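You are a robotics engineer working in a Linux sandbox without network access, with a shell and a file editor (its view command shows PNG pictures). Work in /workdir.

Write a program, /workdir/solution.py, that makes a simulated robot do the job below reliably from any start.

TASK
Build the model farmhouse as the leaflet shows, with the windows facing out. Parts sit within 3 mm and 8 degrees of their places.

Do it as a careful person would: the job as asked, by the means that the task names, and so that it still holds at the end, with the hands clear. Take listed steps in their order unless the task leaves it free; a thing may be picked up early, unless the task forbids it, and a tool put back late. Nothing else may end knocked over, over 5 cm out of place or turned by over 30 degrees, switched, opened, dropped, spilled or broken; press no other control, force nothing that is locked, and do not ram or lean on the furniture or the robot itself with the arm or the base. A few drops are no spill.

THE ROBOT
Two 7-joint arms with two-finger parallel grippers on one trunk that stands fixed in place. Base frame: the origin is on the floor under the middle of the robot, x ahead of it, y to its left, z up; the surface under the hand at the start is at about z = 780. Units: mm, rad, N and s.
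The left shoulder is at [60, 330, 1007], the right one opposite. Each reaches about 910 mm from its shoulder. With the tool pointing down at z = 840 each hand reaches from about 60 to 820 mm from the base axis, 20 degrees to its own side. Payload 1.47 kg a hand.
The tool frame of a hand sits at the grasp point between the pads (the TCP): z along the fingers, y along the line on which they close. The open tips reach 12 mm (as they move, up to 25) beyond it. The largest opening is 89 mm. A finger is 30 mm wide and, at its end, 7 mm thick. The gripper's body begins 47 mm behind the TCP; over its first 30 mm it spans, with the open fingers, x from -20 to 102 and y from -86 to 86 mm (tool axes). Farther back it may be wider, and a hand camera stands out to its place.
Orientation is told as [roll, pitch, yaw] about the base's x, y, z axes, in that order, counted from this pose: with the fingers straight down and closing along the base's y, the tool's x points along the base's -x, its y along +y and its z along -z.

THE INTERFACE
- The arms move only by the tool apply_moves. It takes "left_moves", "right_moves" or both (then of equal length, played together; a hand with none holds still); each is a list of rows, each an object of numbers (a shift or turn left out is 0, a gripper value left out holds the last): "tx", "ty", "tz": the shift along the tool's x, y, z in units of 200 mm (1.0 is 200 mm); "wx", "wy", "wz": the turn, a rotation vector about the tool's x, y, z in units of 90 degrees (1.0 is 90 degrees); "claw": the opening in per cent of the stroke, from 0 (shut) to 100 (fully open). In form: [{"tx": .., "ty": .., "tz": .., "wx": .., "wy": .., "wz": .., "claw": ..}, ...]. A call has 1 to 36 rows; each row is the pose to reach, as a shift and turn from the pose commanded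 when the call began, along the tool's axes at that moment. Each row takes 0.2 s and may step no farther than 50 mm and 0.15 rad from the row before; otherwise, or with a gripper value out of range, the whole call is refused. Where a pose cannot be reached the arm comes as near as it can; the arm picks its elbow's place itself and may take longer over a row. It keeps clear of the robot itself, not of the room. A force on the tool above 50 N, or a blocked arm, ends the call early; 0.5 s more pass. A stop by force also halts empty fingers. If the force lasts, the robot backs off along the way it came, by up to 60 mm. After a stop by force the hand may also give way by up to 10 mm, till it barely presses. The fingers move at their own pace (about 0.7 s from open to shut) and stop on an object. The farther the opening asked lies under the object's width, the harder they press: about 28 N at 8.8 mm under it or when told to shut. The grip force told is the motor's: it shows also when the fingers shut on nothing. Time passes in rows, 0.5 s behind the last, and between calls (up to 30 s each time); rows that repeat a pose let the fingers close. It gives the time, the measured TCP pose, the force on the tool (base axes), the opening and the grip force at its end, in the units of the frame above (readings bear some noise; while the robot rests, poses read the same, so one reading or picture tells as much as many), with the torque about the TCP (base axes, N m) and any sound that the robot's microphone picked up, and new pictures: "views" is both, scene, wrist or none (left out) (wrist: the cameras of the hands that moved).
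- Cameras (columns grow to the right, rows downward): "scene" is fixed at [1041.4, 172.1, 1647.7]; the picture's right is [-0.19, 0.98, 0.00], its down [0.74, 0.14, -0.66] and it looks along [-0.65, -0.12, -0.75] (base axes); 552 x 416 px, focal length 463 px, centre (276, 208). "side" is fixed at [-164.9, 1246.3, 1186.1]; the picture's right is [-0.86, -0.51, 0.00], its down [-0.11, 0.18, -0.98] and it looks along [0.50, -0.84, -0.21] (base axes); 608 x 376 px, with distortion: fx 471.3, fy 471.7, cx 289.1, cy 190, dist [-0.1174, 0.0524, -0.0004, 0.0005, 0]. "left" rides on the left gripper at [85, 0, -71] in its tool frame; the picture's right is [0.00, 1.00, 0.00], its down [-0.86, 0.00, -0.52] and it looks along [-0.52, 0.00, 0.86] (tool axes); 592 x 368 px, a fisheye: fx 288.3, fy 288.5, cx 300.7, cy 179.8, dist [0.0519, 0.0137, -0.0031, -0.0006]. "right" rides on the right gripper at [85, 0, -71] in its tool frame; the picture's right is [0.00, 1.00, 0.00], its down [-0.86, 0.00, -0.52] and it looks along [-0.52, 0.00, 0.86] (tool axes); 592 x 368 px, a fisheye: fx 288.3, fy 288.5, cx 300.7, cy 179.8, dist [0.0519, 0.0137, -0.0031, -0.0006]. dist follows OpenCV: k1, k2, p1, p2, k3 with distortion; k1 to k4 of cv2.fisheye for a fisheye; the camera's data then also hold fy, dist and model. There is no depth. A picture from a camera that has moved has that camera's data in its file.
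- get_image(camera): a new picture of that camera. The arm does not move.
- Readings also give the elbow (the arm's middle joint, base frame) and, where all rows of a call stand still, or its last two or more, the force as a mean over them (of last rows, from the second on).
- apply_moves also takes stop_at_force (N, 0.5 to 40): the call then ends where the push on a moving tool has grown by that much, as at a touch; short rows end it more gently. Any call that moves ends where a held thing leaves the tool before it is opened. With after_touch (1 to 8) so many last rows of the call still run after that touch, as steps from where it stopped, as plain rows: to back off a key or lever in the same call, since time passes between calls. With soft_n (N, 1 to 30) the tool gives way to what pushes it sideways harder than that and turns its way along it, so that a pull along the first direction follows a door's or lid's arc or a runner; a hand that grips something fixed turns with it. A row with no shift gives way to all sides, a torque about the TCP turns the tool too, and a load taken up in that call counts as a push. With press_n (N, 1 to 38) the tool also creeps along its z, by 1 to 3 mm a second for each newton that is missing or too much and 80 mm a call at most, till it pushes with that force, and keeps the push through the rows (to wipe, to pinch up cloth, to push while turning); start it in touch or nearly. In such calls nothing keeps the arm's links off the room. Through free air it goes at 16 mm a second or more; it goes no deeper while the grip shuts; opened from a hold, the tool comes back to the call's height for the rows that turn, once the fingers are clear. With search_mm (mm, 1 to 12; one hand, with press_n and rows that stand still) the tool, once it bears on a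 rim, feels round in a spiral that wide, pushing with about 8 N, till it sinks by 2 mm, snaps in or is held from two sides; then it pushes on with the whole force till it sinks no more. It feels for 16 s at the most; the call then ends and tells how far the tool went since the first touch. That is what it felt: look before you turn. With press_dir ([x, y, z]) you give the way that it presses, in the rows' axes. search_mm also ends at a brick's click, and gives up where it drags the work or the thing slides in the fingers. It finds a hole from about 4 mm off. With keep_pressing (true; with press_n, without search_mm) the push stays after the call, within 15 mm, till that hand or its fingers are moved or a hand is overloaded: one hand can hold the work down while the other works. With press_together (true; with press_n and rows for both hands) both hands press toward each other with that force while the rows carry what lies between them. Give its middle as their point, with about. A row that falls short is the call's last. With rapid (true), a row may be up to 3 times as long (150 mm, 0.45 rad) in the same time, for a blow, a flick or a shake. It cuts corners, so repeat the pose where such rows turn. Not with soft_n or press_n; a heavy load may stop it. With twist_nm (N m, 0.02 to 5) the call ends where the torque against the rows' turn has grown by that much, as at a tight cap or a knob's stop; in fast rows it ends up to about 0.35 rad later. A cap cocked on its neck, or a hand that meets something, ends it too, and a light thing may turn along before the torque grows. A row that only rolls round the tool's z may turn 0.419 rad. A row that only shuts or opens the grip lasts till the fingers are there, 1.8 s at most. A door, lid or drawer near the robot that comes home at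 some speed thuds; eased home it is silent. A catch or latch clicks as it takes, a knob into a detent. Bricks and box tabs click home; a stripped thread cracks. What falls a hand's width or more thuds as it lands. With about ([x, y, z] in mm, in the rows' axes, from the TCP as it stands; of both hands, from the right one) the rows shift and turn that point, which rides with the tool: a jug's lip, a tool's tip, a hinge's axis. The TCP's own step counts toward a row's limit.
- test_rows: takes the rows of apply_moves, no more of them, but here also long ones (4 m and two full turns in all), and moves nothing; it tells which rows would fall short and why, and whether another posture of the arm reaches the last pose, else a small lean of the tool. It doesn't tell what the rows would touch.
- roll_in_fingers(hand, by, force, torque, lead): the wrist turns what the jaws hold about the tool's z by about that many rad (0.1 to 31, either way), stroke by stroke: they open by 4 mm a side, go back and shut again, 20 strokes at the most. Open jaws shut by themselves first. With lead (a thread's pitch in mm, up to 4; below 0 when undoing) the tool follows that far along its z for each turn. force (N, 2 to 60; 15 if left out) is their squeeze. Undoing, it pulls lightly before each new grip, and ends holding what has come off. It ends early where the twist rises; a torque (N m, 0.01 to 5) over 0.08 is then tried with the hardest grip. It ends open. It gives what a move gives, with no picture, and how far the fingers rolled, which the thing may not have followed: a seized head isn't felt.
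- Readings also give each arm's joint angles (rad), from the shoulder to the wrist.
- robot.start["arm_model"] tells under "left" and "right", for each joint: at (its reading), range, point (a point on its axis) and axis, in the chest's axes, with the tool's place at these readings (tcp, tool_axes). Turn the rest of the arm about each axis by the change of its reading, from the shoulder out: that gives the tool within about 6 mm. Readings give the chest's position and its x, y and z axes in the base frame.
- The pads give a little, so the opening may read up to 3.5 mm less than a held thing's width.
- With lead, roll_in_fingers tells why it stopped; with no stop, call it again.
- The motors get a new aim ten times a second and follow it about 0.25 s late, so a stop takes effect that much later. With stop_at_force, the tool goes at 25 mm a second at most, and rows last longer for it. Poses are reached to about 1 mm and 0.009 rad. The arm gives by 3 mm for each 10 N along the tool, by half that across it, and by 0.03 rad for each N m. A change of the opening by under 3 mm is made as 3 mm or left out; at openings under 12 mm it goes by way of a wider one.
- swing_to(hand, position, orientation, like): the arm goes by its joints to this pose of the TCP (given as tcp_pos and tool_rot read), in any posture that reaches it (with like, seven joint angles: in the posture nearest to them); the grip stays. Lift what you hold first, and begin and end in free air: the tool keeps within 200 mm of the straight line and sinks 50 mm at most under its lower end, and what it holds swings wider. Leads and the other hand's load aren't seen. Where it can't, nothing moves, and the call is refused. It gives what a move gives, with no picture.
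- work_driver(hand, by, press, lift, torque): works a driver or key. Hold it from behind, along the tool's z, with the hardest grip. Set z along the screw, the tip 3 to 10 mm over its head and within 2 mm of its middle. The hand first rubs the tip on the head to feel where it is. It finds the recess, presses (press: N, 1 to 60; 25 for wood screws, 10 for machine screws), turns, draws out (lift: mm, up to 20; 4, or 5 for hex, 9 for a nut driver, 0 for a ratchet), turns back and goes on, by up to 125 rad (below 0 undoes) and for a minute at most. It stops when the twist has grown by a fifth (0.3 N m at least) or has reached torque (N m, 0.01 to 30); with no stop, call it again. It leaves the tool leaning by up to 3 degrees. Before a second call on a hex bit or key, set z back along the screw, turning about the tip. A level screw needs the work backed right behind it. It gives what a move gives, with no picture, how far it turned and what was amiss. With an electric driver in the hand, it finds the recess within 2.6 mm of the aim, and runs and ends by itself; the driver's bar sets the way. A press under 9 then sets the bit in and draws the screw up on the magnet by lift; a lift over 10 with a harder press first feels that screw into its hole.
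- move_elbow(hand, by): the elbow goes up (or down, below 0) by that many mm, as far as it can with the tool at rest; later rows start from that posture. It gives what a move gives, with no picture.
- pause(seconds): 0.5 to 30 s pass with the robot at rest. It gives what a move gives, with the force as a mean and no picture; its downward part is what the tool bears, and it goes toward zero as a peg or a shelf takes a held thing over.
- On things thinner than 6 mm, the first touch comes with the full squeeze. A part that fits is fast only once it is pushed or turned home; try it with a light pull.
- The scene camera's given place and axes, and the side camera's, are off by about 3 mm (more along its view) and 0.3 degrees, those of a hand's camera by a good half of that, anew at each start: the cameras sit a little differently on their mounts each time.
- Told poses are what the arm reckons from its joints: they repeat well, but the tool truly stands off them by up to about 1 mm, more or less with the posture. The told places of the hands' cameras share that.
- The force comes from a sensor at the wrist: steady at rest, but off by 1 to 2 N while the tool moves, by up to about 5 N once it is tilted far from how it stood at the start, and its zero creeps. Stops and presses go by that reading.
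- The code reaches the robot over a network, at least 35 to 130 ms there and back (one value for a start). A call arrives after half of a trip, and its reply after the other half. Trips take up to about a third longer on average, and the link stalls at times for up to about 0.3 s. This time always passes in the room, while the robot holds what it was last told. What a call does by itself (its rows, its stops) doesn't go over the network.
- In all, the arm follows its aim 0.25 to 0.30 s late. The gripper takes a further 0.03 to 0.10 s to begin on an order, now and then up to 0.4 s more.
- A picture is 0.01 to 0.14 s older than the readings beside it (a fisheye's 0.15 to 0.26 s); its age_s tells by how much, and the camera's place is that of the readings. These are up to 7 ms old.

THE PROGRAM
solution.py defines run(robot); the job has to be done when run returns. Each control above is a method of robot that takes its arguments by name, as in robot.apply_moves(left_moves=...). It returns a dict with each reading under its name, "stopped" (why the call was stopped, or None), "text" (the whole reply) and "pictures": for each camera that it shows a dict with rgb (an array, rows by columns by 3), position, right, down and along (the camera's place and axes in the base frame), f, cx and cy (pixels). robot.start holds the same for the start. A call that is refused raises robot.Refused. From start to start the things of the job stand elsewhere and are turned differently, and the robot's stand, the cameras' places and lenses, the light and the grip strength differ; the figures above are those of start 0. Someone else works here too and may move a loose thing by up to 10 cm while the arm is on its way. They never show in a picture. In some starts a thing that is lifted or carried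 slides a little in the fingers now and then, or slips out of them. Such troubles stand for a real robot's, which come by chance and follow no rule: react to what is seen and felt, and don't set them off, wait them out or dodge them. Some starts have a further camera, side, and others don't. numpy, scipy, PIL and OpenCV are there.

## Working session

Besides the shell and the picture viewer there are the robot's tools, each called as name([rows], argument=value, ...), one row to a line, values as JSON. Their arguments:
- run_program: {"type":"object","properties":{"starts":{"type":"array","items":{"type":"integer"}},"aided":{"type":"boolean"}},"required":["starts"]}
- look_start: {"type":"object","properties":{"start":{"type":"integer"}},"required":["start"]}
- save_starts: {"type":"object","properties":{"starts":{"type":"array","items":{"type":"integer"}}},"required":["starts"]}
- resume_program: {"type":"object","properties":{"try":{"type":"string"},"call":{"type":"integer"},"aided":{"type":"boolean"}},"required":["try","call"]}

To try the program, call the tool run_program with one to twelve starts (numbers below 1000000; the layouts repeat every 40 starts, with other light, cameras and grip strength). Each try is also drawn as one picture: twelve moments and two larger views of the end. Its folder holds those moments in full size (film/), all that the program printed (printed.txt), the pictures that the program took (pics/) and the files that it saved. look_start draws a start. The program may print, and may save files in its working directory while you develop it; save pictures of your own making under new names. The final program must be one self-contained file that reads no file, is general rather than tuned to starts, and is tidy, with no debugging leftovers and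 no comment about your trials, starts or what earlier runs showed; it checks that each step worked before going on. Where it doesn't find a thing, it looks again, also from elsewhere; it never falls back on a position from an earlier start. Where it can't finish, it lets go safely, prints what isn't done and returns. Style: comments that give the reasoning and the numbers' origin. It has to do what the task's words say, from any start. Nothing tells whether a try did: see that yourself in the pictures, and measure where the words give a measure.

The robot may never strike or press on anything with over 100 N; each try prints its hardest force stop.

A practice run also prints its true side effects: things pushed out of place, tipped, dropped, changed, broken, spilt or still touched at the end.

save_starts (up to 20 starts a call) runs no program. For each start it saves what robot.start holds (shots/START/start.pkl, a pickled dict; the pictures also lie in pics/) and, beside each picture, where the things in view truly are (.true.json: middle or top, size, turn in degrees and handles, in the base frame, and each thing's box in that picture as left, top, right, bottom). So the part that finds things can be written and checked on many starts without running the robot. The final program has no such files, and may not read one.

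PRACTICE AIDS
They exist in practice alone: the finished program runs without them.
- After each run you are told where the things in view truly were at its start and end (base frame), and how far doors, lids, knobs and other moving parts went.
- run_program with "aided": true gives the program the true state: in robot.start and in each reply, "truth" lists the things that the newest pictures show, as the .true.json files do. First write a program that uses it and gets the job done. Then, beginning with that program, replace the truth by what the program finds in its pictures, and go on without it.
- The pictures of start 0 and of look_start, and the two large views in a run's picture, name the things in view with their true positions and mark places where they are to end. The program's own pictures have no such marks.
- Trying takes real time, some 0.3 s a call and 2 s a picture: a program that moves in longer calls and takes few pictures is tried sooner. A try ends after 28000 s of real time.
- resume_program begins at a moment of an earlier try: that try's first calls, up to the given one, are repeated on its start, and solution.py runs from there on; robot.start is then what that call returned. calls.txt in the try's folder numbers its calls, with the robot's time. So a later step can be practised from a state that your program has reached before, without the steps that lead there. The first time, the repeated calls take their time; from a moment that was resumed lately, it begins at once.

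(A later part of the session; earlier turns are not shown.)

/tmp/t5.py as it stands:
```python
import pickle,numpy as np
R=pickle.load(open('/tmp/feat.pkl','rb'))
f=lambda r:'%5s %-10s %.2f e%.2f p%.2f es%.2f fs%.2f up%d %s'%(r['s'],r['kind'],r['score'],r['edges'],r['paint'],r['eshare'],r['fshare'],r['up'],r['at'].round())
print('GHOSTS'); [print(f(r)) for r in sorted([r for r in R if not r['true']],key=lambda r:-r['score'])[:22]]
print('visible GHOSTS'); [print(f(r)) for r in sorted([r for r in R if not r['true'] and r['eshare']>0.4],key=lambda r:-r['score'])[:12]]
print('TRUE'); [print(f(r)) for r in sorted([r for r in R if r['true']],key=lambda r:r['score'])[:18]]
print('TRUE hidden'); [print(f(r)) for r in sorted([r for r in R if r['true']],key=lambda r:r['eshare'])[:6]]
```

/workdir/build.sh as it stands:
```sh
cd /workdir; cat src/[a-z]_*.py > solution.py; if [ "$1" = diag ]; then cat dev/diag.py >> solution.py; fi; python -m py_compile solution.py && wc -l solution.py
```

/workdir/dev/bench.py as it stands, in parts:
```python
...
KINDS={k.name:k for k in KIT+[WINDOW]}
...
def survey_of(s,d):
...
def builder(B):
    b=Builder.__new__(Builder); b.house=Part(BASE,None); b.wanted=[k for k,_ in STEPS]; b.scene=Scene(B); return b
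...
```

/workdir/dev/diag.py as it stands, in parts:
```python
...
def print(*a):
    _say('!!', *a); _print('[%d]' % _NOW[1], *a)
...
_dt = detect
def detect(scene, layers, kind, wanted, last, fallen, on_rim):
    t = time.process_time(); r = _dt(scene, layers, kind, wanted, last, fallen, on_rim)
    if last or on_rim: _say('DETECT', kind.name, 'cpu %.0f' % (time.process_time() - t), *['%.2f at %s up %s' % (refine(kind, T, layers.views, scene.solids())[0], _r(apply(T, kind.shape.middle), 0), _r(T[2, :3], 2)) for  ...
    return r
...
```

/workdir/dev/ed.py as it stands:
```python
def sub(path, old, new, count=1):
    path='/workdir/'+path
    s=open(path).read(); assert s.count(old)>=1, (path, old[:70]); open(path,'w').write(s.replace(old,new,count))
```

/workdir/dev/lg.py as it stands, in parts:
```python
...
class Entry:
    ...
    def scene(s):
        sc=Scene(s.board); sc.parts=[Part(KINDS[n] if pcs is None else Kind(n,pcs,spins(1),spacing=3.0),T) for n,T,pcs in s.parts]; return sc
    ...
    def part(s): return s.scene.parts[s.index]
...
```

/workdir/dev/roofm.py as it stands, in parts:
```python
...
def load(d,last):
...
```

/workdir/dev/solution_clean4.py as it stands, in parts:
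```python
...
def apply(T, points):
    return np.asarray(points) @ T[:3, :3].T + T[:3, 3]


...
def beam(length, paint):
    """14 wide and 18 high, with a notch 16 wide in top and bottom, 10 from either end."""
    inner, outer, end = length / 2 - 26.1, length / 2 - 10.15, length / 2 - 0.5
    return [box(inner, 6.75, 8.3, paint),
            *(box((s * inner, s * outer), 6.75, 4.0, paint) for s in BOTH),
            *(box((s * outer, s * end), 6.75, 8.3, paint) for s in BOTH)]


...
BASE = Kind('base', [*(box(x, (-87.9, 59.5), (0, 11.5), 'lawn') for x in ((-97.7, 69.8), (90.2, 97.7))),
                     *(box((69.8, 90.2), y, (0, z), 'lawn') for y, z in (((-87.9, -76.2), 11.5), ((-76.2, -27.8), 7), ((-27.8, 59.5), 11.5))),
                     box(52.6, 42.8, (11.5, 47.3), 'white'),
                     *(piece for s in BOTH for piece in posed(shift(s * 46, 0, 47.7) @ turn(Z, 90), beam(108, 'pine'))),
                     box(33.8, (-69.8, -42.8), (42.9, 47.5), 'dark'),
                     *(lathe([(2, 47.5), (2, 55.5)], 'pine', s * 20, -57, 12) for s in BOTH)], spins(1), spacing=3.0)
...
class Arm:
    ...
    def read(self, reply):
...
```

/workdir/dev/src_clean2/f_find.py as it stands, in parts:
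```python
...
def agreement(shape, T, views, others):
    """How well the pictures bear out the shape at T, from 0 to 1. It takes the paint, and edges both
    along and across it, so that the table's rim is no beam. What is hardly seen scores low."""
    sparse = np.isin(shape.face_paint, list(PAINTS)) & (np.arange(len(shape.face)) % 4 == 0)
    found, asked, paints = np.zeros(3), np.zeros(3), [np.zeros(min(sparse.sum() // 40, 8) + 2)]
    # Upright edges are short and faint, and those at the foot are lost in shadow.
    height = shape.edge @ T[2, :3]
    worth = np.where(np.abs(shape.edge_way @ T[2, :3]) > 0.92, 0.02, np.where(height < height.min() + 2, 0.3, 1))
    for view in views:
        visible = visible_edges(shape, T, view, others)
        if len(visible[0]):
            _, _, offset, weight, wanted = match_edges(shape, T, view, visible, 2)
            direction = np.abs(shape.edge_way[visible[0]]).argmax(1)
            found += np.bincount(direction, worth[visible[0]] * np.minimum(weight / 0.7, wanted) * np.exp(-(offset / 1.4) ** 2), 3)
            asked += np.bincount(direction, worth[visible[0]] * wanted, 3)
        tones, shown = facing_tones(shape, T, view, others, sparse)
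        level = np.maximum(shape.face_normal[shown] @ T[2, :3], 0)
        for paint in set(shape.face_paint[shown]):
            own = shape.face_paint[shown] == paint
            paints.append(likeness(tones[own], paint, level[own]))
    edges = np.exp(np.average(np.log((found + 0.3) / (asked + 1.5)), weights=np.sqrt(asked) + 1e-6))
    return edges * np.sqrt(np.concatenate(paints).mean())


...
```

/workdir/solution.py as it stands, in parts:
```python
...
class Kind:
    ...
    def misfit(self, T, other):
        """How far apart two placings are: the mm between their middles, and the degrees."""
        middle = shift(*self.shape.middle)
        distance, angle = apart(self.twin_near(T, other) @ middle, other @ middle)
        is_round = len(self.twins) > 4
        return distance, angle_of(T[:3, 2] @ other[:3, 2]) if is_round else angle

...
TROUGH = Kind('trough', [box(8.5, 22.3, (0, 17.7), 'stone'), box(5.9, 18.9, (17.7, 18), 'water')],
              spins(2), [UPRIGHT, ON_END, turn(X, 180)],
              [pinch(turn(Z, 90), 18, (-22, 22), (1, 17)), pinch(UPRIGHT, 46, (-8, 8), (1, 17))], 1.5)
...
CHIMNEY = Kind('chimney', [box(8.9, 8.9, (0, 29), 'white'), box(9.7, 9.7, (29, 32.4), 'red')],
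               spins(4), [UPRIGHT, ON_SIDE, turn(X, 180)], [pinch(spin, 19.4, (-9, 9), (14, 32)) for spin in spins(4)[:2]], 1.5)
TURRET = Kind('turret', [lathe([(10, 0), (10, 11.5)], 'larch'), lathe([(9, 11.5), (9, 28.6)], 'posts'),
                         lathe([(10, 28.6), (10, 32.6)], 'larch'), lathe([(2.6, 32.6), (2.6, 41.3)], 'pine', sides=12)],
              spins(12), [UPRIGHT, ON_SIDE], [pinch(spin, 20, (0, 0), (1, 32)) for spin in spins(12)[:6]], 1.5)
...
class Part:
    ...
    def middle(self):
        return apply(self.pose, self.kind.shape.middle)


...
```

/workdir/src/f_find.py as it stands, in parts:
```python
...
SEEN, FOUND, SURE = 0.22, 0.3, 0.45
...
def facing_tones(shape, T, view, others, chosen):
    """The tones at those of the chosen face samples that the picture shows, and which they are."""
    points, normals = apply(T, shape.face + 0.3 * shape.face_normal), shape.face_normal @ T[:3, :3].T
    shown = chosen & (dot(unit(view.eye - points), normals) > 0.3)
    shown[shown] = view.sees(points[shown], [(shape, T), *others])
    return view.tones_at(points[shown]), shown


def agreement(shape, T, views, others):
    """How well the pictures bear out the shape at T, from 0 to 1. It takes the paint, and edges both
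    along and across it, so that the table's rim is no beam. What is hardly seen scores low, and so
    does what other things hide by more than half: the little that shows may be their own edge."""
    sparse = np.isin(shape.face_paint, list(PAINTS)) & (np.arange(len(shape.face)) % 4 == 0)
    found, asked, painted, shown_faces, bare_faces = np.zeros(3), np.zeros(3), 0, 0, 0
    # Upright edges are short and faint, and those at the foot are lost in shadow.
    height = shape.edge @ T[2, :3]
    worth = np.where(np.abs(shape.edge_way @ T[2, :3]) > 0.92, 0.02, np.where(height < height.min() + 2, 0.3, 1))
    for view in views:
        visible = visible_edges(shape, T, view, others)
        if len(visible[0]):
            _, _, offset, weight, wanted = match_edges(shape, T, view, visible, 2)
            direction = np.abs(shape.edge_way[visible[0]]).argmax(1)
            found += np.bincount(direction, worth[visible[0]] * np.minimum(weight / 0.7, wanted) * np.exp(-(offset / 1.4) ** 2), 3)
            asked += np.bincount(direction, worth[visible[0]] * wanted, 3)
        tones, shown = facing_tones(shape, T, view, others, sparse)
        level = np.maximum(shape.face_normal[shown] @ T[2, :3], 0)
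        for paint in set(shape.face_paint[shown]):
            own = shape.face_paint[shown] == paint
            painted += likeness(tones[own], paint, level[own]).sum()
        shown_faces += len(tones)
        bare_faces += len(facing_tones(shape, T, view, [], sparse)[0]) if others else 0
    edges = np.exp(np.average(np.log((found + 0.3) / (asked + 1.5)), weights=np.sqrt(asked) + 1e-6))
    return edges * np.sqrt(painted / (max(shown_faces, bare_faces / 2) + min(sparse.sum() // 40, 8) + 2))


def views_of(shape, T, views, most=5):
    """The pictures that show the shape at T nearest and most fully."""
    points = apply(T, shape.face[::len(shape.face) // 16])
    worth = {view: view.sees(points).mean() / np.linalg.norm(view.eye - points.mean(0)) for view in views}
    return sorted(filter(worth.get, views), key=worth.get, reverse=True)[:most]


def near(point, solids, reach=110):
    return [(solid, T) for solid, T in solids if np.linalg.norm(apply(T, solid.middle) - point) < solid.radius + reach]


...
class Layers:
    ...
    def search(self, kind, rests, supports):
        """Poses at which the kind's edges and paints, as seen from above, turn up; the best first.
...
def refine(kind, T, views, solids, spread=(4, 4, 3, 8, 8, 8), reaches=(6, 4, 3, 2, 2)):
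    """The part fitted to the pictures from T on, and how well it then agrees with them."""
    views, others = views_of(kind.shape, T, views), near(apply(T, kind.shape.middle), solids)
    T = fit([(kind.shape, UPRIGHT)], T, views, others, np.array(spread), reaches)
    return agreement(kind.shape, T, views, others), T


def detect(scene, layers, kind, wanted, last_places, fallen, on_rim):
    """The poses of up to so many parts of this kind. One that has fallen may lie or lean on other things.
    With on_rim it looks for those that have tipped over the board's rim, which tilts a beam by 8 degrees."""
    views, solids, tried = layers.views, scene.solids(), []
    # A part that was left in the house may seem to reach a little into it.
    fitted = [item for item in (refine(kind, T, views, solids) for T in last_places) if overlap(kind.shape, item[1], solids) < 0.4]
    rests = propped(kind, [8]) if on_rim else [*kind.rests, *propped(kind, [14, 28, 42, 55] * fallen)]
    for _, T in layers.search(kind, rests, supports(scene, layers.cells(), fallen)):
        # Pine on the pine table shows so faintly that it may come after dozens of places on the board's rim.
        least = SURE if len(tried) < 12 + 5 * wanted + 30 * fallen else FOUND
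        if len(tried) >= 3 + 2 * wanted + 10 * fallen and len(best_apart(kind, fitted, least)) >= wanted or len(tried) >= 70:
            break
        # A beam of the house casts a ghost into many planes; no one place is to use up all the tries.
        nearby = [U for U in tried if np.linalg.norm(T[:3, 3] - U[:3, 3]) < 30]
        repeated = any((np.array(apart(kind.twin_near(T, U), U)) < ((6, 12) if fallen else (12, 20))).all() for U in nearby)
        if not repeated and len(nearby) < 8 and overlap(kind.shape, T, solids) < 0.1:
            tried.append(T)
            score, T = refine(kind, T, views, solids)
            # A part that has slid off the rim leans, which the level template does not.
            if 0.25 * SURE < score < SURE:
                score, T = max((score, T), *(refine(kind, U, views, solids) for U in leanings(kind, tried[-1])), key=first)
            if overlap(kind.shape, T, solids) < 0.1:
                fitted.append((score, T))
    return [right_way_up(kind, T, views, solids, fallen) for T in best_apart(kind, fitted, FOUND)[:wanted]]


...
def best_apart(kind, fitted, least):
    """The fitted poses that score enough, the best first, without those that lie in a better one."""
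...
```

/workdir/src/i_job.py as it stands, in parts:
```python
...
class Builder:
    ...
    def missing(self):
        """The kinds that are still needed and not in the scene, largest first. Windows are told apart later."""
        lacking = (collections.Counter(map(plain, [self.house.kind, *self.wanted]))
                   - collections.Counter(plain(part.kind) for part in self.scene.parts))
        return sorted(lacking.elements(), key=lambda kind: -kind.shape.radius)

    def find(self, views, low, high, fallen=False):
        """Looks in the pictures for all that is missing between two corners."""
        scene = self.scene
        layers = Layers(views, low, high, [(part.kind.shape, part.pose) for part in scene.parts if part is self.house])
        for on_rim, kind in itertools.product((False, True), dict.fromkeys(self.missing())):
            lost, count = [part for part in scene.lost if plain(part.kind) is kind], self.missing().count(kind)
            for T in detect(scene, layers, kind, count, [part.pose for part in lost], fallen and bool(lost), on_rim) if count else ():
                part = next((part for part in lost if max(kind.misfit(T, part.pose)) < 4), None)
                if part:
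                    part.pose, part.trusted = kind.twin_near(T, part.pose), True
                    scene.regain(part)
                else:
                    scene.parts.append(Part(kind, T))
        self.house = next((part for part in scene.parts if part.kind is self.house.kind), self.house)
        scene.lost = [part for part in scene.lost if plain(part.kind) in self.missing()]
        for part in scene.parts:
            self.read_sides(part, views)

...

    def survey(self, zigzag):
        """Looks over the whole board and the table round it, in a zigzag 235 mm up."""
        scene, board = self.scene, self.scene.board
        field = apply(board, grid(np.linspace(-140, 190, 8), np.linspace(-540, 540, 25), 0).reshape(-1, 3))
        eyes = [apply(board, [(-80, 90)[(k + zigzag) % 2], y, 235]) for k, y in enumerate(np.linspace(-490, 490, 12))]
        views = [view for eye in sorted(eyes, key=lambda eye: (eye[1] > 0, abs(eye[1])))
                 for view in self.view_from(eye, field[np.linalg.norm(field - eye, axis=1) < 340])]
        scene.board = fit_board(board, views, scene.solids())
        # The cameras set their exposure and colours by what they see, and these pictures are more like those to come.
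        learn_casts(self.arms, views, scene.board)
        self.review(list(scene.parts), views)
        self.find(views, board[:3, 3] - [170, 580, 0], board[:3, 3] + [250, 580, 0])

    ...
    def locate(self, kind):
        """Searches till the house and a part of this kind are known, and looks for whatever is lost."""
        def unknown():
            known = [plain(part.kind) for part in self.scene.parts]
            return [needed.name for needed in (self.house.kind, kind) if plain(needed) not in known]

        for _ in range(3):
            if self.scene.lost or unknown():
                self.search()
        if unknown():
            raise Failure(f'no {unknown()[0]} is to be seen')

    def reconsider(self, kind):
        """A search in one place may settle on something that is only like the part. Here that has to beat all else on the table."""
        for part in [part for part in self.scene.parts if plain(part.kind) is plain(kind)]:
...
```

View /tmp/a.png

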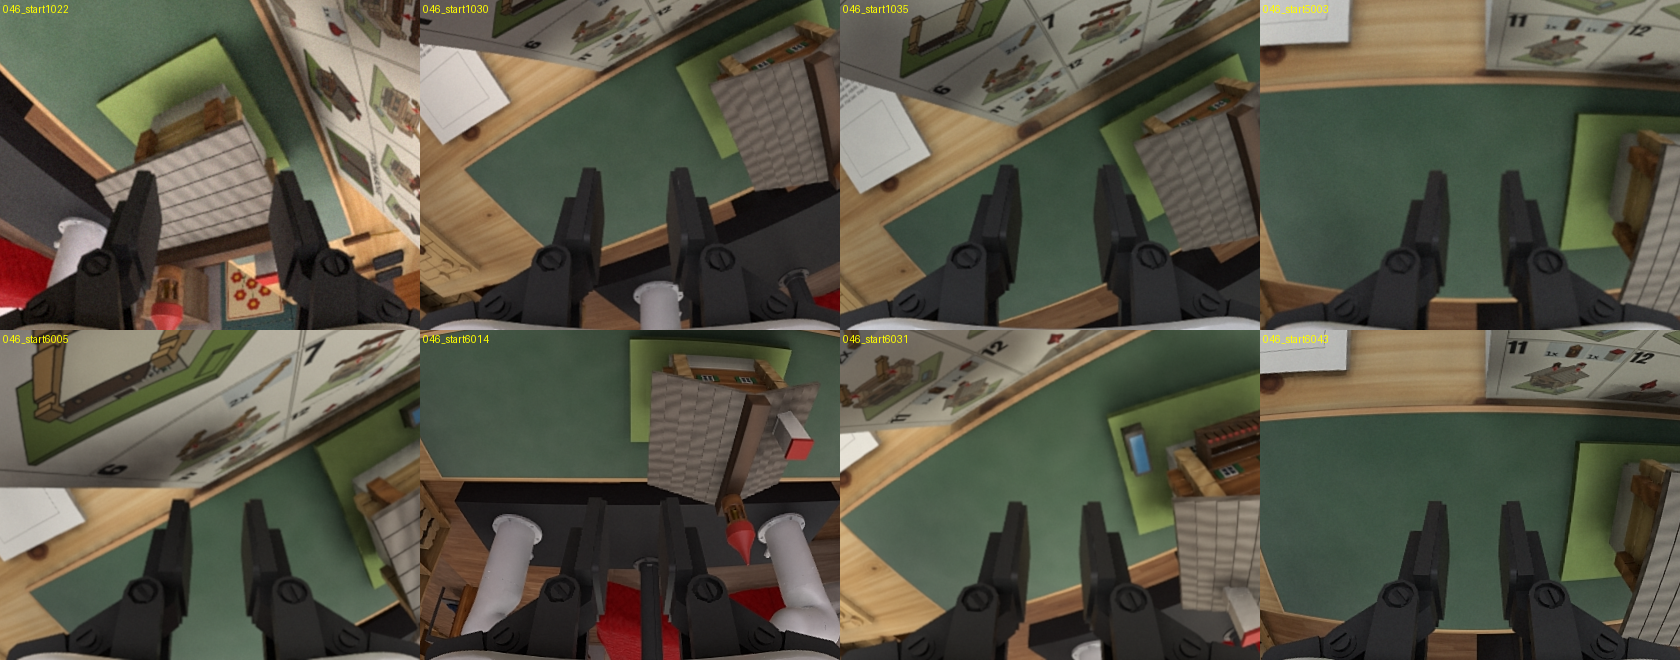

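```bash
cd /workdir && cat dev/ed.py; cat dev/bench.py; ls /tmp/*.pkl /tmp/t5.py /tmp/t6.py; cat /tmp/t6.py; grep -n "agreement(\|refine(" solution.py
```

```text
def sub(path, old, new, count=1):
    path='/workdir/'+path
    s=open(path).read(); assert s.count(old)>=1, (path, old[:70]); open(path,'w').write(s.replace(old,new,count))
exec(open('/workdir/dev/tboard2.py').read().rsplit("if __name__",1)[0])
KINDS={k.name:k for k in KIT+[WINDOW]}
def run_dirs():
    ds={}
    for d in sorted(glob.glob('/workdir/runs/0*_start*')):
        n,s=os.path.basename(d).split('_start')
        if int(n)>=25 and s.isdigit() and (s,'left') in cal and len(glob.glob(d+'/pics/*.png'))>100: ds[s]=d
    return ds
class FakeArm: pass
def survey_of(s,d):
    arms={n:FakeArm() for n in ('left','right')}
    for a in arms.values(): a.cast=np.zeros(3,np.float32)
    def mk(f):
        n=f.split('_')[-1][:-4]; v=mkview(f,cal[s,n][1]); v.cast=arms[n].cast; return v
    fs=sorted([f for f in glob.glob(d+'/pics/*.png') if f.endswith(('left.png','right.png'))],key=lambda f:int(os.path.basename(f).split('_')[0]))
    start=[mk(f) for f in fs[:2]]; B=pickle.load(open('/tmp/board.pkl','rb'))[s][0]
    learn_casts(arms.values(),start,B)
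    views=[mk(f) for f in fs[2:14]]; B=fit_board(B,views); learn_casts(arms.values(),views,B)
    return views,B
def builder(B):
    b=Builder.__new__(Builder); b.house=Part(BASE,None); b.wanted=[k for k,_ in STEPS]; b.scene=Scene(B); return b
if __name__=='__main__':
    for k,(s,d) in enumerate(run_dirs().items()):
        if k%2!=int(sys.argv[1]) or os.path.exists(f'/workdir/dev/bench/{s}.pkl'): continue
        t=time.process_time(); views,B=survey_of(s,d); b=builder(B); lo,hi=B[:3,3]-[170,580,0],B[:3,3]+[250,580,0]
        b.find(views,lo,hi); sc=b.scene; solids=sc.solids()
        lay=Layers(views,lo,hi,[(BASE.shape,b.house.pose)]); sup=supports(sc,lay.cells(),False); ghosts=[]
        for kind in (GABLE,LONG,SHORT,BALCONY,TROUGH,CHIMNEY,TURRET,SPIRE):
            tried=[]
            for _,T in lay.search(kind,kind.rests,sup):
                if len(tried)>=17: break
                if overlap(kind.shape,T,solids)<0.1 and not any((np.array(apart(kind.twin_near(T,U),U))<(12,20)).all() for U in tried):
                    tried.append(T); score,T=refine(kind,T,views,solids)
                    if score>0.12 and overlap(kind.shape,T,solids)<0.1: ghosts.append((kind.name,T,score))
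        pickle.dump(dict(dir=d,parts=[(p.kind.name,p.pose) for p in sc.parts],ghosts=ghosts),open(f'/workdir/dev/bench/{s}.pkl','wb'))
        true=sorted((round(float(refine(p.kind,p.pose,views,sc.solids(p))[0]),2),p.kind.name) for p in sc.parts)
        print(s,'missing',[k.name for k in b.missing()],true[:2],'ghosts',sorted([(round(float(g[2]),2),g[0]) for g in ghosts])[::-1][:3],'%.0fs'%(time.process_time()-t),flush=True)
/tmp/anch_031_start40.pkl
/tmp/anch_033_start43.pkl
/tmp/board.pkl
/tmp/cal.pkl
/tmp/det1.pkl
/tmp/det11.pkl
/tmp/det17.pkl
/tmp/det19.pkl
/tmp/det2.pkl
/tmp/det22.pkl
/tmp/det24.pkl
/tmp/det26.pkl
/tmp/det3.pkl
/tmp/det6.pkl
/tmp/drift_031_start40.pkl
/tmp/drift_033_start43.pkl
/tmp/feat.pkl
/tmp/su.pkl
/tmp/surv.pkl
/tmp/t5.py
/tmp/t6.py
exec(open('/workdir/dev/bench.py').read().rsplit("if __name__",1)[0])
R=pickle.load(open('/tmp/feat.pkl','rb'))
for kind in dict.fromkeys(r['kind'] for r in R):
    rs=[r for r in R if r['true'] and r['kind']==kind and r['fshare']>0.5]
    gs=[r for r in R if not r['true'] and r['kind']==kind and not (r['s']=='2003' and abs(r['at'][0]-788)<5)]
    print(kind,len(rs),'score',np.percentile([r['score'] for r in rs],[0,5,50]).round(2),'edges',np.percentile([r['edges'] for r in rs],[0,5,50]).round(2),'paint',np.percentile([r['paint'] for r in rs],[0,5,50]).round(2),'ghost',np.sort([r['score'] for r in gs])[::-1][:4].round(2))
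    t,l,p=(np.concatenate([x[k] for r in rs for x in r['tones']]) for k in range(3))
    for paint in set(p):
        for name,m in (('level',(p==paint)&(l>0.7)),('upright',(p==paint)&(l<0.3))):
            if m.sum()>200: print('    %-6s %-7s n%6d'%(paint,name,m.sum()),'median-table',(np.median(t[m],0)-PAINTS[paint]+[0.75*(1-l[m].mean()),0,0]).round(2),'spread',(np.diff(np.percentile(t[m],[16,84],axis=0),axis=0)[0]/2).round(2),'like %.2f'%likeness(t[m],paint,l[m]).mean())
ims=[]
for s in ('2026','1015','30','24','11','22'):
    d=run_dirs()[s]; r=pickle.load(open(f'/workdir/dev/bench/{s}.pkl','rb')); views,B=survey_of(s,d); T=dict(r['parts'])['turret']
    for v in views_of(TURRET.shape,T,views,5): ims.append(overlay(v,[(TURRET.shape,T)] if s in('2026','1015') else [],half=(28,28),sc=4,centre=apply(T,TURRET.shape.middle)))
sheet(ims[:20],'/tmp/a.png',5)
945:def agreement(shape, T, views, others):
1106:def refine(kind, T, views, solids, spread=(4, 4, 3, 8, 8, 8), reaches=(6, 4, 3, 2, 2)):
1110:    return agreement(kind.shape, T, views, others), T
1118:    fitted = [item for item in (refine(kind, T, views, solids) for T in last_places) if overlap(kind.shape, item[1], solids) < 0.4]
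1130:            score, T = refine(kind, T, views, solids)
1133:                score, T = max((score, T), *(refine(kind, U, views, solids) for U in leanings(kind, tried[-1])), key=first)
1160:    fitted = [refine(kind, U, views, solids, (3, 3, 3, 5, 5, 5)) for U in tried]
1513:    score, T = refine(part.kind, part.pose, [view], scene.solids(part), spread)
1558:        return agreement(shape, T, [arm.view], []), T
1689:    fits = [refine(part.kind, T, [view], scene.solids(part), (0.7, 0.7, 2, 3 * angle, 3 * angle, angle))
1763:            score, T = refine(part.kind, part.pose, views, self.scene.solids(part))
1845:        score, T = refine(self.house.kind, self.house.pose, [view], loose, STANDING)
```

```bash
cd /workdir && cat > /tmp/e.py <<'EOF'
exec(open('/workdir/dev/ed.py').read())
F='src/f_find.py'
sub(F,'''    along and across it, so that the table's rim is no beam. What is hardly seen scores low, and so
    does what other things hide by more than half: the little that shows may be their own edge."""''',
'''    along and across it, so that the table's rim is no beam. What is hardly seen scores low."""''')
sub(F,'found, asked, painted, shown_faces, bare_faces = np.zeros(3), np.zeros(3), 0, 0, 0','found, asked, painted, shown_faces = np.zeros(3), np.zeros(3), 0, 0')
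sub(F,'''        bare_faces += len(facing_tones(shape, T, view, [], sparse)[0]) if others else 0
''','')
sub(F,'(max(shown_faces, bare_faces / 2) + min(sparse.sum() // 40, 8) + 2))','(shown_faces + min(sparse.sum() // 40, 8) + 2))')
sub(F,'''def detect(scene, layers''','''def judge(kind, T, views, solids):
    """As refine, for a part that is not known to be there. That scores less if other things hide
    over half of it, since the little that shows may be their own edge."""
    score, T = refine(kind, T, views, solids)
    sparse, views = np.arange(len(kind.shape.face)) % 4 == 0, views_of(kind.shape, T, views)
    shown, bare = (sum(facing_tones(kind.shape, T, view, others, sparse)[1].sum() for view in views) + 4
                   for others in (near(apply(T, kind.shape.middle), solids), []))
    return score * min(np.sqrt(2 * shown / bare), 1), T


def detect(scene, layers''')
sub(F,'(refine(kind, T, views, solids) for T in last_places)','(judge(kind, T, views, solids) for T in last_places)')
sub(F,'''            score, T = refine(kind, T, views, solids)
            # A part that has slid''','''            score, T = judge(kind, T, views, solids)
            # A part that has slid''')
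sub(F,'*(refine(kind, U, views, solids) for U in leanings','*(judge(kind, U, views, solids) for U in leanings')
EOF
python /tmp/e.py && bash build.sh && python dev/lint.py && cat > /tmp/t7.py <<'EOF'
exec(open('/workdir/dev/bench.py').read().rsplit("if __name__",1)[0])
out=[]
for k,f in enumerate(sorted(glob.glob('/workdir/dev/bench/*.pkl'))):
    if k%2!=int(sys.argv[1]): continue
    s=os.path.basename(f)[:-4]; r=pickle.load(open(f,'rb')); views,B=survey_of(s,r['dir'])
    parts=[(KINDS[n] if n in KINDS else BASE,T) for n,T in r['parts']]
    sol=lambda i:[(k_.shape,T) for j,(k_,T) in enumerate(parts) if j!=i]
    tr=sorted((round(float(judge(k_,T,views,sol(i))[0]),2),k_.name) for i,(k_,T) in enumerate(parts))
    gh=sorted([(round(float(judge(KINDS[n],T,views,sol(-1))[0]),2),n,round(float(sc),2)) for n,T,sc in r['ghosts'] if sc>0.2])[::-1]
    print(s,len(parts),tr[:2],gh[:2],flush=True)
EOF
(timeout 560 python /tmp/t7.py 0 > /tmp/o0.txt 2>&1 & timeout 560 python /tmp/t7.py 1 > /tmp/o1.txt 2>&1; wait); cat /tmp/o0.txt /tmp/o1.txt
```

```text
2128 solution.py
longest line 153 | triple blanks 0
2099 print(trouble)
2112 print(trouble)
2126 print(f'Not done: {failure}. Still to be set in: {", ".join(kind.name for kind in builder.wanted)}.')
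1002 21 [(0.42, 'turret'), (0.43, 'window beam')] [(0.23, 'long beam', 0.23), (0.23, 'long beam', 0.22)]
1008 21 [(0.46, 'turret'), (0.48, 'window beam')] [(0.23, 'trough', 0.33), (0.21, 'short beam', 0.21)]
1012 21 [(0.44, 'trough'), (0.46, 'short beam')] [(0.25, 'chimney', 0.25), (0.22, 'short beam', 0.2)]
1016 21 [(0.42, 'turret'), (0.43, 'window beam')] [(0.22, 'short beam', 0.21), (0.22, 'chimney', 0.21)]
1021 21 [(0.43, 'long beam'), (0.47, 'short beam')] [(0.24, 'chimney', 0.2), (0.22, 'short beam', 0.21)]
11 21 [(0.45, 'window beam'), (0.46, 'turret')] [(0.24, 'chimney', 0.22), (0.22, 'trough', 0.22)]
19 21 [(0.46, 'turret'), (0.47, 'trough')] [(0.28, 'chimney', 0.2), (0.23, 'short beam', 0.23)]
2011 21 [(0.45, 'window beam'), (0.49, 'turret')] [(0.23, 'chimney', 0.22), (0.22, 'trough', 0.2)]
2026 21 [(0.31, 'turret'), (0.43, 'window beam')] [(0.27, 'chimney', 0.23), (0.26, 'long beam', 0.24)]
2039 21 [(0.42, 'turret'), (0.44, 'long beam')] [(0.27, 'chimney', 0.25), (0.24, 'short beam', 0.21)]
23 21 [(0.39, 'turret'), (0.45, 'short beam')] [(0.23, 'long beam', 0.22), (0.22, 'short beam', 0.22)]
25 21 [(0.46, 'long beam'), (0.46, 'turret')] [(0.25, 'short beam', 0.25), (0.22, 'short beam', 0.21)]
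30 21 [(0.35, 'turret'), (0.44, 'balcony')] [(0.23, 'chimney', 0.22), (0.22, 'short beam', 0.22)]
32 21 [(0.46, 'turret'), (0.47, 'long beam')] [(0.26, 'short beam', 0.25), (0.25, 'short beam', 0.23)]
34 21 [(0.42, 'turret'), (0.46, 'trough')] [(0.25, 'short beam', 0.25), (0.24, 'chimney', 0.25)]
37 21 [(0.46, 'short beam'), (0.46, 'window beam')] [(0.25, 'chimney', 0.21), (0.22, 'short beam', 0.2)]
39 21 [(0.41, 'trough'), (0.41, 'turret')] [(0.22, 'short beam', 0.22), (0.22, 'short beam', 0.21)]
40 21 [(0.45, 'short beam'), (0.46, 'turret')] [(0.27, 'chimney', 0.23), (0.26, 'chimney', 0.3)]
4006 21 [(0.4, 'short beam'), (0.4, 'window beam')] [(0.25, 'short beam', 0.24), (0.19, 'short beam', 0.2)]
4017 21 [(0.4, 'window beam'), (0.41, 'long beam')] [(0.21, 'long beam', 0.21), (0.2, 'chimney', 0.21)]
4028 21 [(0.44, 'turret'), (0.49, 'trough')] [(0.29, 'chimney', 0.3), (0.27, 'trough', 0.26)]
4037 21 [(0.45, 'trough'), (0.46, 'long beam')] [(0.24, 'chimney', 0.21), (0.23, 'chimney', 0.23)]
42 21 [(0.42, 'turret'), (0.46, 'trough')] [(0.26, 'chimney', 0.21), (0.24, 'gable', 0.24)]
44 21 [(0.41, 'short beam'), (0.43, 'long beam')] [(0.24, 'short beam', 0.24), (0.23, 'chimney', 0.21)]
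47 21 [(0.42, 'turret'), (0.46, 'balcony')] [(0.27, 'chimney', 0.22), (0.26, 'chimney', 0.28)]
5009 21 [(0.39, 'short beam'), (0.43, 'balcony')] [(0.27, 'trough', 0.28), (0.27, 'chimney', 0.27)]
5027 21 [(0.41, 'turret'), (0.46, 'long beam')] [(0.25, 'chimney', 0.26), (0.24, 'short beam', 0.23)]
52 21 [(0.31, 'short beam'), (0.45, 'long beam')] [(0.26, 'long beam', 0.26), (0.25, 'long beam', 0.26)]
57 21 [(0.4, 'long beam'), (0.44, 'balcony')] [(0.24, 'chimney', 0.25), (0.23, 'chimney', 0.22)]
83 21 [(0.4, 'turret'), (0.4, 'window beam')] [(0.26, 'chimney', 0.23), (0.24, 'trough', 0.2)]
1004 21 [(0.46, 'short beam'), (0.46, 'turret')] [(0.23, 'short beam', 0.22), (0.22, 'chimney', 0.26)]
1009 21 [(0.42, 'short beam'), (0.46, 'balcony')] [(0.25, 'trough', 0.24), (0.25, 'trough', 0.23)]
1015 21 [(0.38, 'turret'), (0.51, 'balcony')] [(0.23, 'chimney', 0.22), (0.21, 'short beam', 0.2)]
1017 21 [(0.42, 'long beam'), (0.44, 'balcony')] [(0.22, 'short beam', 0.21), (0.22, 'chimney', 0.22)]
1028 21 [(0.37, 'turret'), (0.48, 'window beam')] [(0.28, 'trough', 0.29), (0.26, 'chimney', 0.28)]
13 21 [(0.38, 'turret'), (0.42, 'window beam')] [(0.22, 'short beam', 0.21), (0.2, 'chimney', 0.23)]
2003 21 [(0.06, 'trough'), (0.38, 'turret')] [(0.39, 'trough', 0.37), (0.34, 'trough', 0.3)]
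2019 21 [(0.42, 'short beam'), (0.42, 'window beam')] [(0.27, 'trough', 0.28), (0.24, 'chimney', 0.22)]
2032 21 [(0.36, 'turret'), (0.42, 'short beam')] [(0.23, 'chimney', 0.25), (0.23, 'balcony', 0.28)]
22 21 [(0.46, 'turret'), (0.47, 'long beam')] [(0.25, 'short beam', 0.25), (0.24, 'short beam', 0.25)]
24 21 [(0.38, 'short beam'), (0.39, 'turret')] [(0.23, 'short beam', 0.24), (0.23, 'chimney', 0.21)]
27 21 [(0.4, 'turret'), (0.42, 'long beam')] [(0.24, 'chimney', 0.22), (0.23, 'trough', 0.22)]
31 21 [(0.44, 'window beam'), (0.47, 'turret')] [(0.24, 'chimney', 0.26), (0.24, 'chimney', 0.25)]
33 21 [(0.45, 'turret'), (0.45, 'window beam')] [(0.26, 'chimney', 0.23), (0.23, 'long beam', 0.21)]
35 21 [(0.46, 'turret'), (0.47, 'trough')] [(0.25, 'short beam', 0.25), (0.22, 'short beam', 0.21)]
38 21 [(0.43, 'trough'), (0.43, 'turret')] [(0.2, 'short beam', 0.2), (0.2, 'short beam', 0.2)]
4 21 [(0.44, 'short beam'), (0.47, 'turret')] [(0.24, 'chimney', 0.27), (0.22, 'short beam', 0.22)]
4001 21 [(0.36, 'short beam'), (0.39, 'turret')] [(0.26, 'short beam', 0.27), (0.22, 'short beam', 0.23)]
4012 21 [(0.33, 'short beam'), (0.41, 'long beam')] [(0.24, 'short beam', 0.22), (0.24, 'long beam', 0.25)]
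4023 21 [(0.42, 'turret'), (0.5, 'window beam')] [(0.23, 'short beam', 0.23), (0.2, 'trough', 0.21)]
4032 21 [(0.35, 'window beam'), (0.4, 'window beam')] [(0.23, 'short beam', 0.21), (0.22, 'chimney', 0.28)]
41 21 [(0.44, 'long beam'), (0.44, 'window beam')] [(0.25, 'long beam', 0.23), (0.23, 'chimney', 0.21)]
43 21 [(0.4, 'turret'), (0.43, 'trough')] [(0.28, 'chimney', 0.23), (0.22, 'trough', 0.22)]
45 21 [(0.41, 'long beam'), (0.41, 'turret')] [(0.25, 'chimney', 0.27), (0.23, 'short beam', 0.24)]
48 21 [(0.45, 'window beam'), (0.47, 'long beam')] [(0.23, 'short beam', 0.22), (0.19, 'chimney', 0.2)]
5015 21 [(0.32, 'short beam'), (0.4, 'window beam')] [(0.23, 'chimney', 0.23), (0.21, 'short beam', 0.22)]
5036 21 [(0.39, 'short beam'), (0.39, 'turret')] [(0.25, 'short beam', 0.23), (0.2, 'balcony', 0.26)]
54 21 [(0.41, 'short beam'), (0.42, 'window beam')] [(0.27, 'chimney', 0.28), (0.2, 'short beam', 0.21)]
6 21 [(0.38, 'window beam'), (0.39, 'turret')] [(0.23, 'chimney', 0.23), (0.22, 'chimney', 0.2)]
```

```bash
cd /workdir && cat > /tmp/e.py <<'EOF'
exec(open('/workdir/dev/ed.py').read())
F='src/f_find.py'; J='src/i_job.py'
sub(F,'''def detect(scene, layers, kind, wanted, last_places, fallen, on_rim):
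    """The poses of up to so many parts of this kind. One that has fallen may lie or lean on other things.
    With on_rim it looks for those that have tipped over the board's rim, which tilts a beam by 8 degrees."""''',
'''def detect(scene, layers, kind, wanted, least, last_places, fallen, on_rim):
    """The poses of up to so many parts of this kind that score at least so much. One that has fallen may lie or lean on
    other things. With on_rim it looks for those that have tipped over the board's rim, which tilts a beam by 8 degrees."""''')
sub(F,'''        least = SURE if len(tried) < 12 + 5 * wanted + 30 * fallen else FOUND
        if len(tried) >= 3 + 2 * wanted + 10 * fallen and len(best_apart(kind, fitted, least)) >= wanted or len(tried) >= 70:''',
'''        enough = SURE if len(tried) < 12 + 5 * wanted + 30 * fallen else FOUND
        if len(tried) >= 3 + 2 * wanted + 10 * fallen and len(best_apart(kind, fitted, enough)) >= wanted or len(tried) >= 70:''')
sub(F,'for T in best_apart(kind, fitted, FOUND)[:wanted]]','for T in best_apart(kind, fitted, least)[:wanted]]')
sub(J,'def find(self, views, low, high, fallen=False):','def find(self, views, low, high, least=FOUND, fallen=False):')
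sub(J,'detect(scene, layers, kind, count, [part.pose','detect(scene, layers, kind, count, least, [part.pose')
sub(J,'def survey(self, zigzag):','def survey(self, zigzag, least=FOUND):')
sub(J,'board[:3, 3] + [250, 580, 0])','board[:3, 3] + [250, 580, 0], least)')
sub(J,'''                self.search()
        if unknown():
''','''                self.search()
        # Before giving up, take the best match even if it is a poor one. The close picture before the grasp will tell.
        if unknown():
            self.survey(0, SEEN)
        if unknown():
''')
sub('dev/diag.py','''def detect(scene, layers, kind, wanted, last, fallen, on_rim):
    t = time.process_time(); r = _dt(scene, layers, kind, wanted, last, fallen, on_rim)''','''def detect(scene, layers, kind, wanted, least, last, fallen, on_rim):
    t = time.process_time(); r = _dt(scene, layers, kind, wanted, least, last, fallen, on_rim)''')
EOF
python /tmp/e.py && bash build.sh && python dev/lint.py && grep -n "self.find(" solution.py && cat > /tmp/t8.py <<'EOF'
exec(open('/workdir/dev/bench.py').read().rsplit("if __name__",1)[0])
for s in sys.argv[1:]:
    r=pickle.load(open(f'/workdir/dev/bench/{s}.pkl','rb')); views,B=survey_of(s,r['dir']); b=builder(B); lo,hi=B[:3,3]-[170,580,0],B[:3,3]+[250,580,0]
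    b.find(views,lo,hi); print(s,[k.name for k in b.missing()])
    for kind in (TURRET,TROUGH,CHIMNEY):
        p=next(p for p in b.scene.parts if p.kind is kind); b.scene.parts.remove(p)
        b.find(views,lo,hi,SEEN); q=next(p for p in b.scene.parts if p.kind is kind); print('  ',kind.name,p.middle.round(),np.round(kind.misfit(p.pose,q.pose),1),flush=True)
EOF
(timeout 560 python /tmp/t8.py 2026 52 > /tmp/o0.txt 2>&1 & timeout 560 python /tmp/t8.py 2003 4012 > /tmp/o1.txt 2>&1; wait); cat /tmp/o0.txt /tmp/o1.txt
```

```text
2131 solution.py
longest line 153 | triple blanks 0
2102 print(trouble)
2115 print(trouble)
2129 print(f'Not done: {failure}. Still to be set in: {", ".join(kind.name for kind in builder.wanted)}.')
1788:        self.find(views, board[:3, 3] - [170, 580, 0], board[:3, 3] + [250, 580, 0], least)
1804:                self.find(views, centre - 150, centre + 150, fallen=part is not self.house)
2026 []
   turret [ 483. -241.  810.] [0. 0.]
   trough [ 371. -239.  798.] [0. 0.]
   chimney [ 288. -383.  805.] [0. 0.]
52 []
   turret [254. -87. 810.] [0. 0.]
   trough [ 329. -271.  796.] [0. 0.]
   chimney [ 245. -455.  805.] [0. 0.]
2003 []
   turret [ 546. -362.  809.] [0. 0.]
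   trough [ 789. -330.  797.] [0.1 0.1]
   chimney [ 781. -279.  805.] [0. 0.]
4012 []
   turret [253. -87. 809.] [0. 0.]
   trough [ 329. -270.  796.] [0. 0.]
   chimney [ 244. -455.  805.] [0. 0.]
```

```bash
cd /workdir && cp solution.py dev/solution_clean5.py && cat dev/roofm2.py dev/lastfilm.py dev/finals.py
```

```text
import sys; sys.path.insert(0,'/workdir/dev')
from roofm import *
def go2(d,x,y,yaw,last=14):
    H=shift(x,y,789)@turn(Z,yaw)@shift(0,14.2,0)
    views=[v for v in load(d,last) if np.linalg.norm((v.eye-H[:3,3])[:2])<230]
    place={BASE:UPRIGHT}; logs=[]
    for k,T in STEPS:
        if k in (ROOF,TURRET,CHIMNEY,SPIRE): place[k]=T
        else: logs+=posed(T,k.shape.pieces)
    walls=Shape(logs,3.0)
    tw=lambda e:[*e[:3,3],*np.degrees(rotvec(e))]
    rb,rel=[],{TURRET:[],CHIMNEY:[],SPIRE:[]}
    for v in views:
        oth=[(ROOF.shape,H@place[ROOF]),(walls,H)]
        B=fit([(BASE.shape,UPRIGHT)],H,[v],oth,np.array([3,3,1,.1,.1,1]),(5,4,3,2,2))
        nb=len(visible_edges(BASE.shape,B,v,oth)[0])
        R=fit([(ROOF.shape,UPRIGHT)],B@place[ROOF],[v],[],np.array([3,3,1,.5,.5,2]),(7,5,3,2,2))
        nr=len(visible_edges(ROOF.shape,R,v,[])[0])
        if nr<100 or agreement(ROOF.shape,R,[v],[])<0.2: continue
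        if nb>100: rb.append(tw(inv(B@place[ROOF])@R))
        for k in rel:
            G=R@inv(place[ROOF])@place[k]
            s,T=refine(k,G,[v],[(ROOF.shape,R)] if k is not SPIRE else [],(2,2,0.7,2,2,4))
            if s>0.3 and apart(T,G)[0]<5: rel[k].append(tw(inv(G)@T))
    E=nudge(UPRIGHT,np.r_[np.median(rb,0)[:3],np.radians(np.median(rb,0)[3:])])
    out=f'{d[5:]} roof {np.round(np.median(rb,0),1)[[0,1,2,5]]} n{len(rb)} |{np.linalg.norm(E[:3,3]):.1f}|'
    for k,r in rel.items():
        if not r: out+=f'  {k.name} -'; continue
        m=np.median(r,0); loc=inv(place[ROOF])@place[k]
        tot=(E@loc@shift(*m[:3]))[:3,3]-loc[:3,3]
        out+=f'  {k.name} rel {np.linalg.norm(m[:3]):.1f} tot {np.linalg.norm(tot):.1f} ang {np.linalg.norm(m[3:]):.0f} n{len(r)}'
    print(out,flush=True)
if __name__=='__main__':
  for a in [('034_start30',501,-50,-90),('034_start31',510,3,80),('034_start32',401,-50,-90),('034_start33',401,-100,-90),('034_start34',401,-150,-90),('034_start35',542,-47,-90),
          ('035_start36',451,50,-90),('035_start37',501,0,-90),('035_start38',551,0,-90),('035_start39',480,-143,171.5)]:
    go2('runs/'+a[0],*a[1:])
import sys,glob,os
from PIL import Image, ImageDraw
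ds=sorted(glob.glob(f'/workdir/runs/{sys.argv[1]}_start*'),key=lambda d:int(d.split('start')[1]))
ims=[Image.open(sorted(glob.glob(d+'/film/*.png'))[-1]).convert('RGB') for d in ds]
W=max(i.width for i in ims);H=max(i.height for i in ims);cols=3
o=Image.new('RGB',(W*cols,H*((len(ds)+cols-1)//cols)))
for k,(d,im) in enumerate(zip(ds,ims)):
    ImageDraw.Draw(im).text((3,3),d.split('/')[-1],fill=(255,255,0)); o.paste(im,(k%cols*W,k//cols*H))
o.save('/tmp/b.png'); print(o.size)
import sys; sys.path.insert(0,'/workdir/dev')
from lg import *
ims=[];labels=[]
for s in sys.argv[2:]:
    for e in load_log(f'{sys.argv[1]}_start{s}'):
        if e.what=='final': ims.append(overlay(e.view,[],[],centre=e.part.middle,half=(70,50),sc=1.6)); labels.append(f'{s} {e.name}')
sheet(ims,'/tmp/a.png',5,labels)
```

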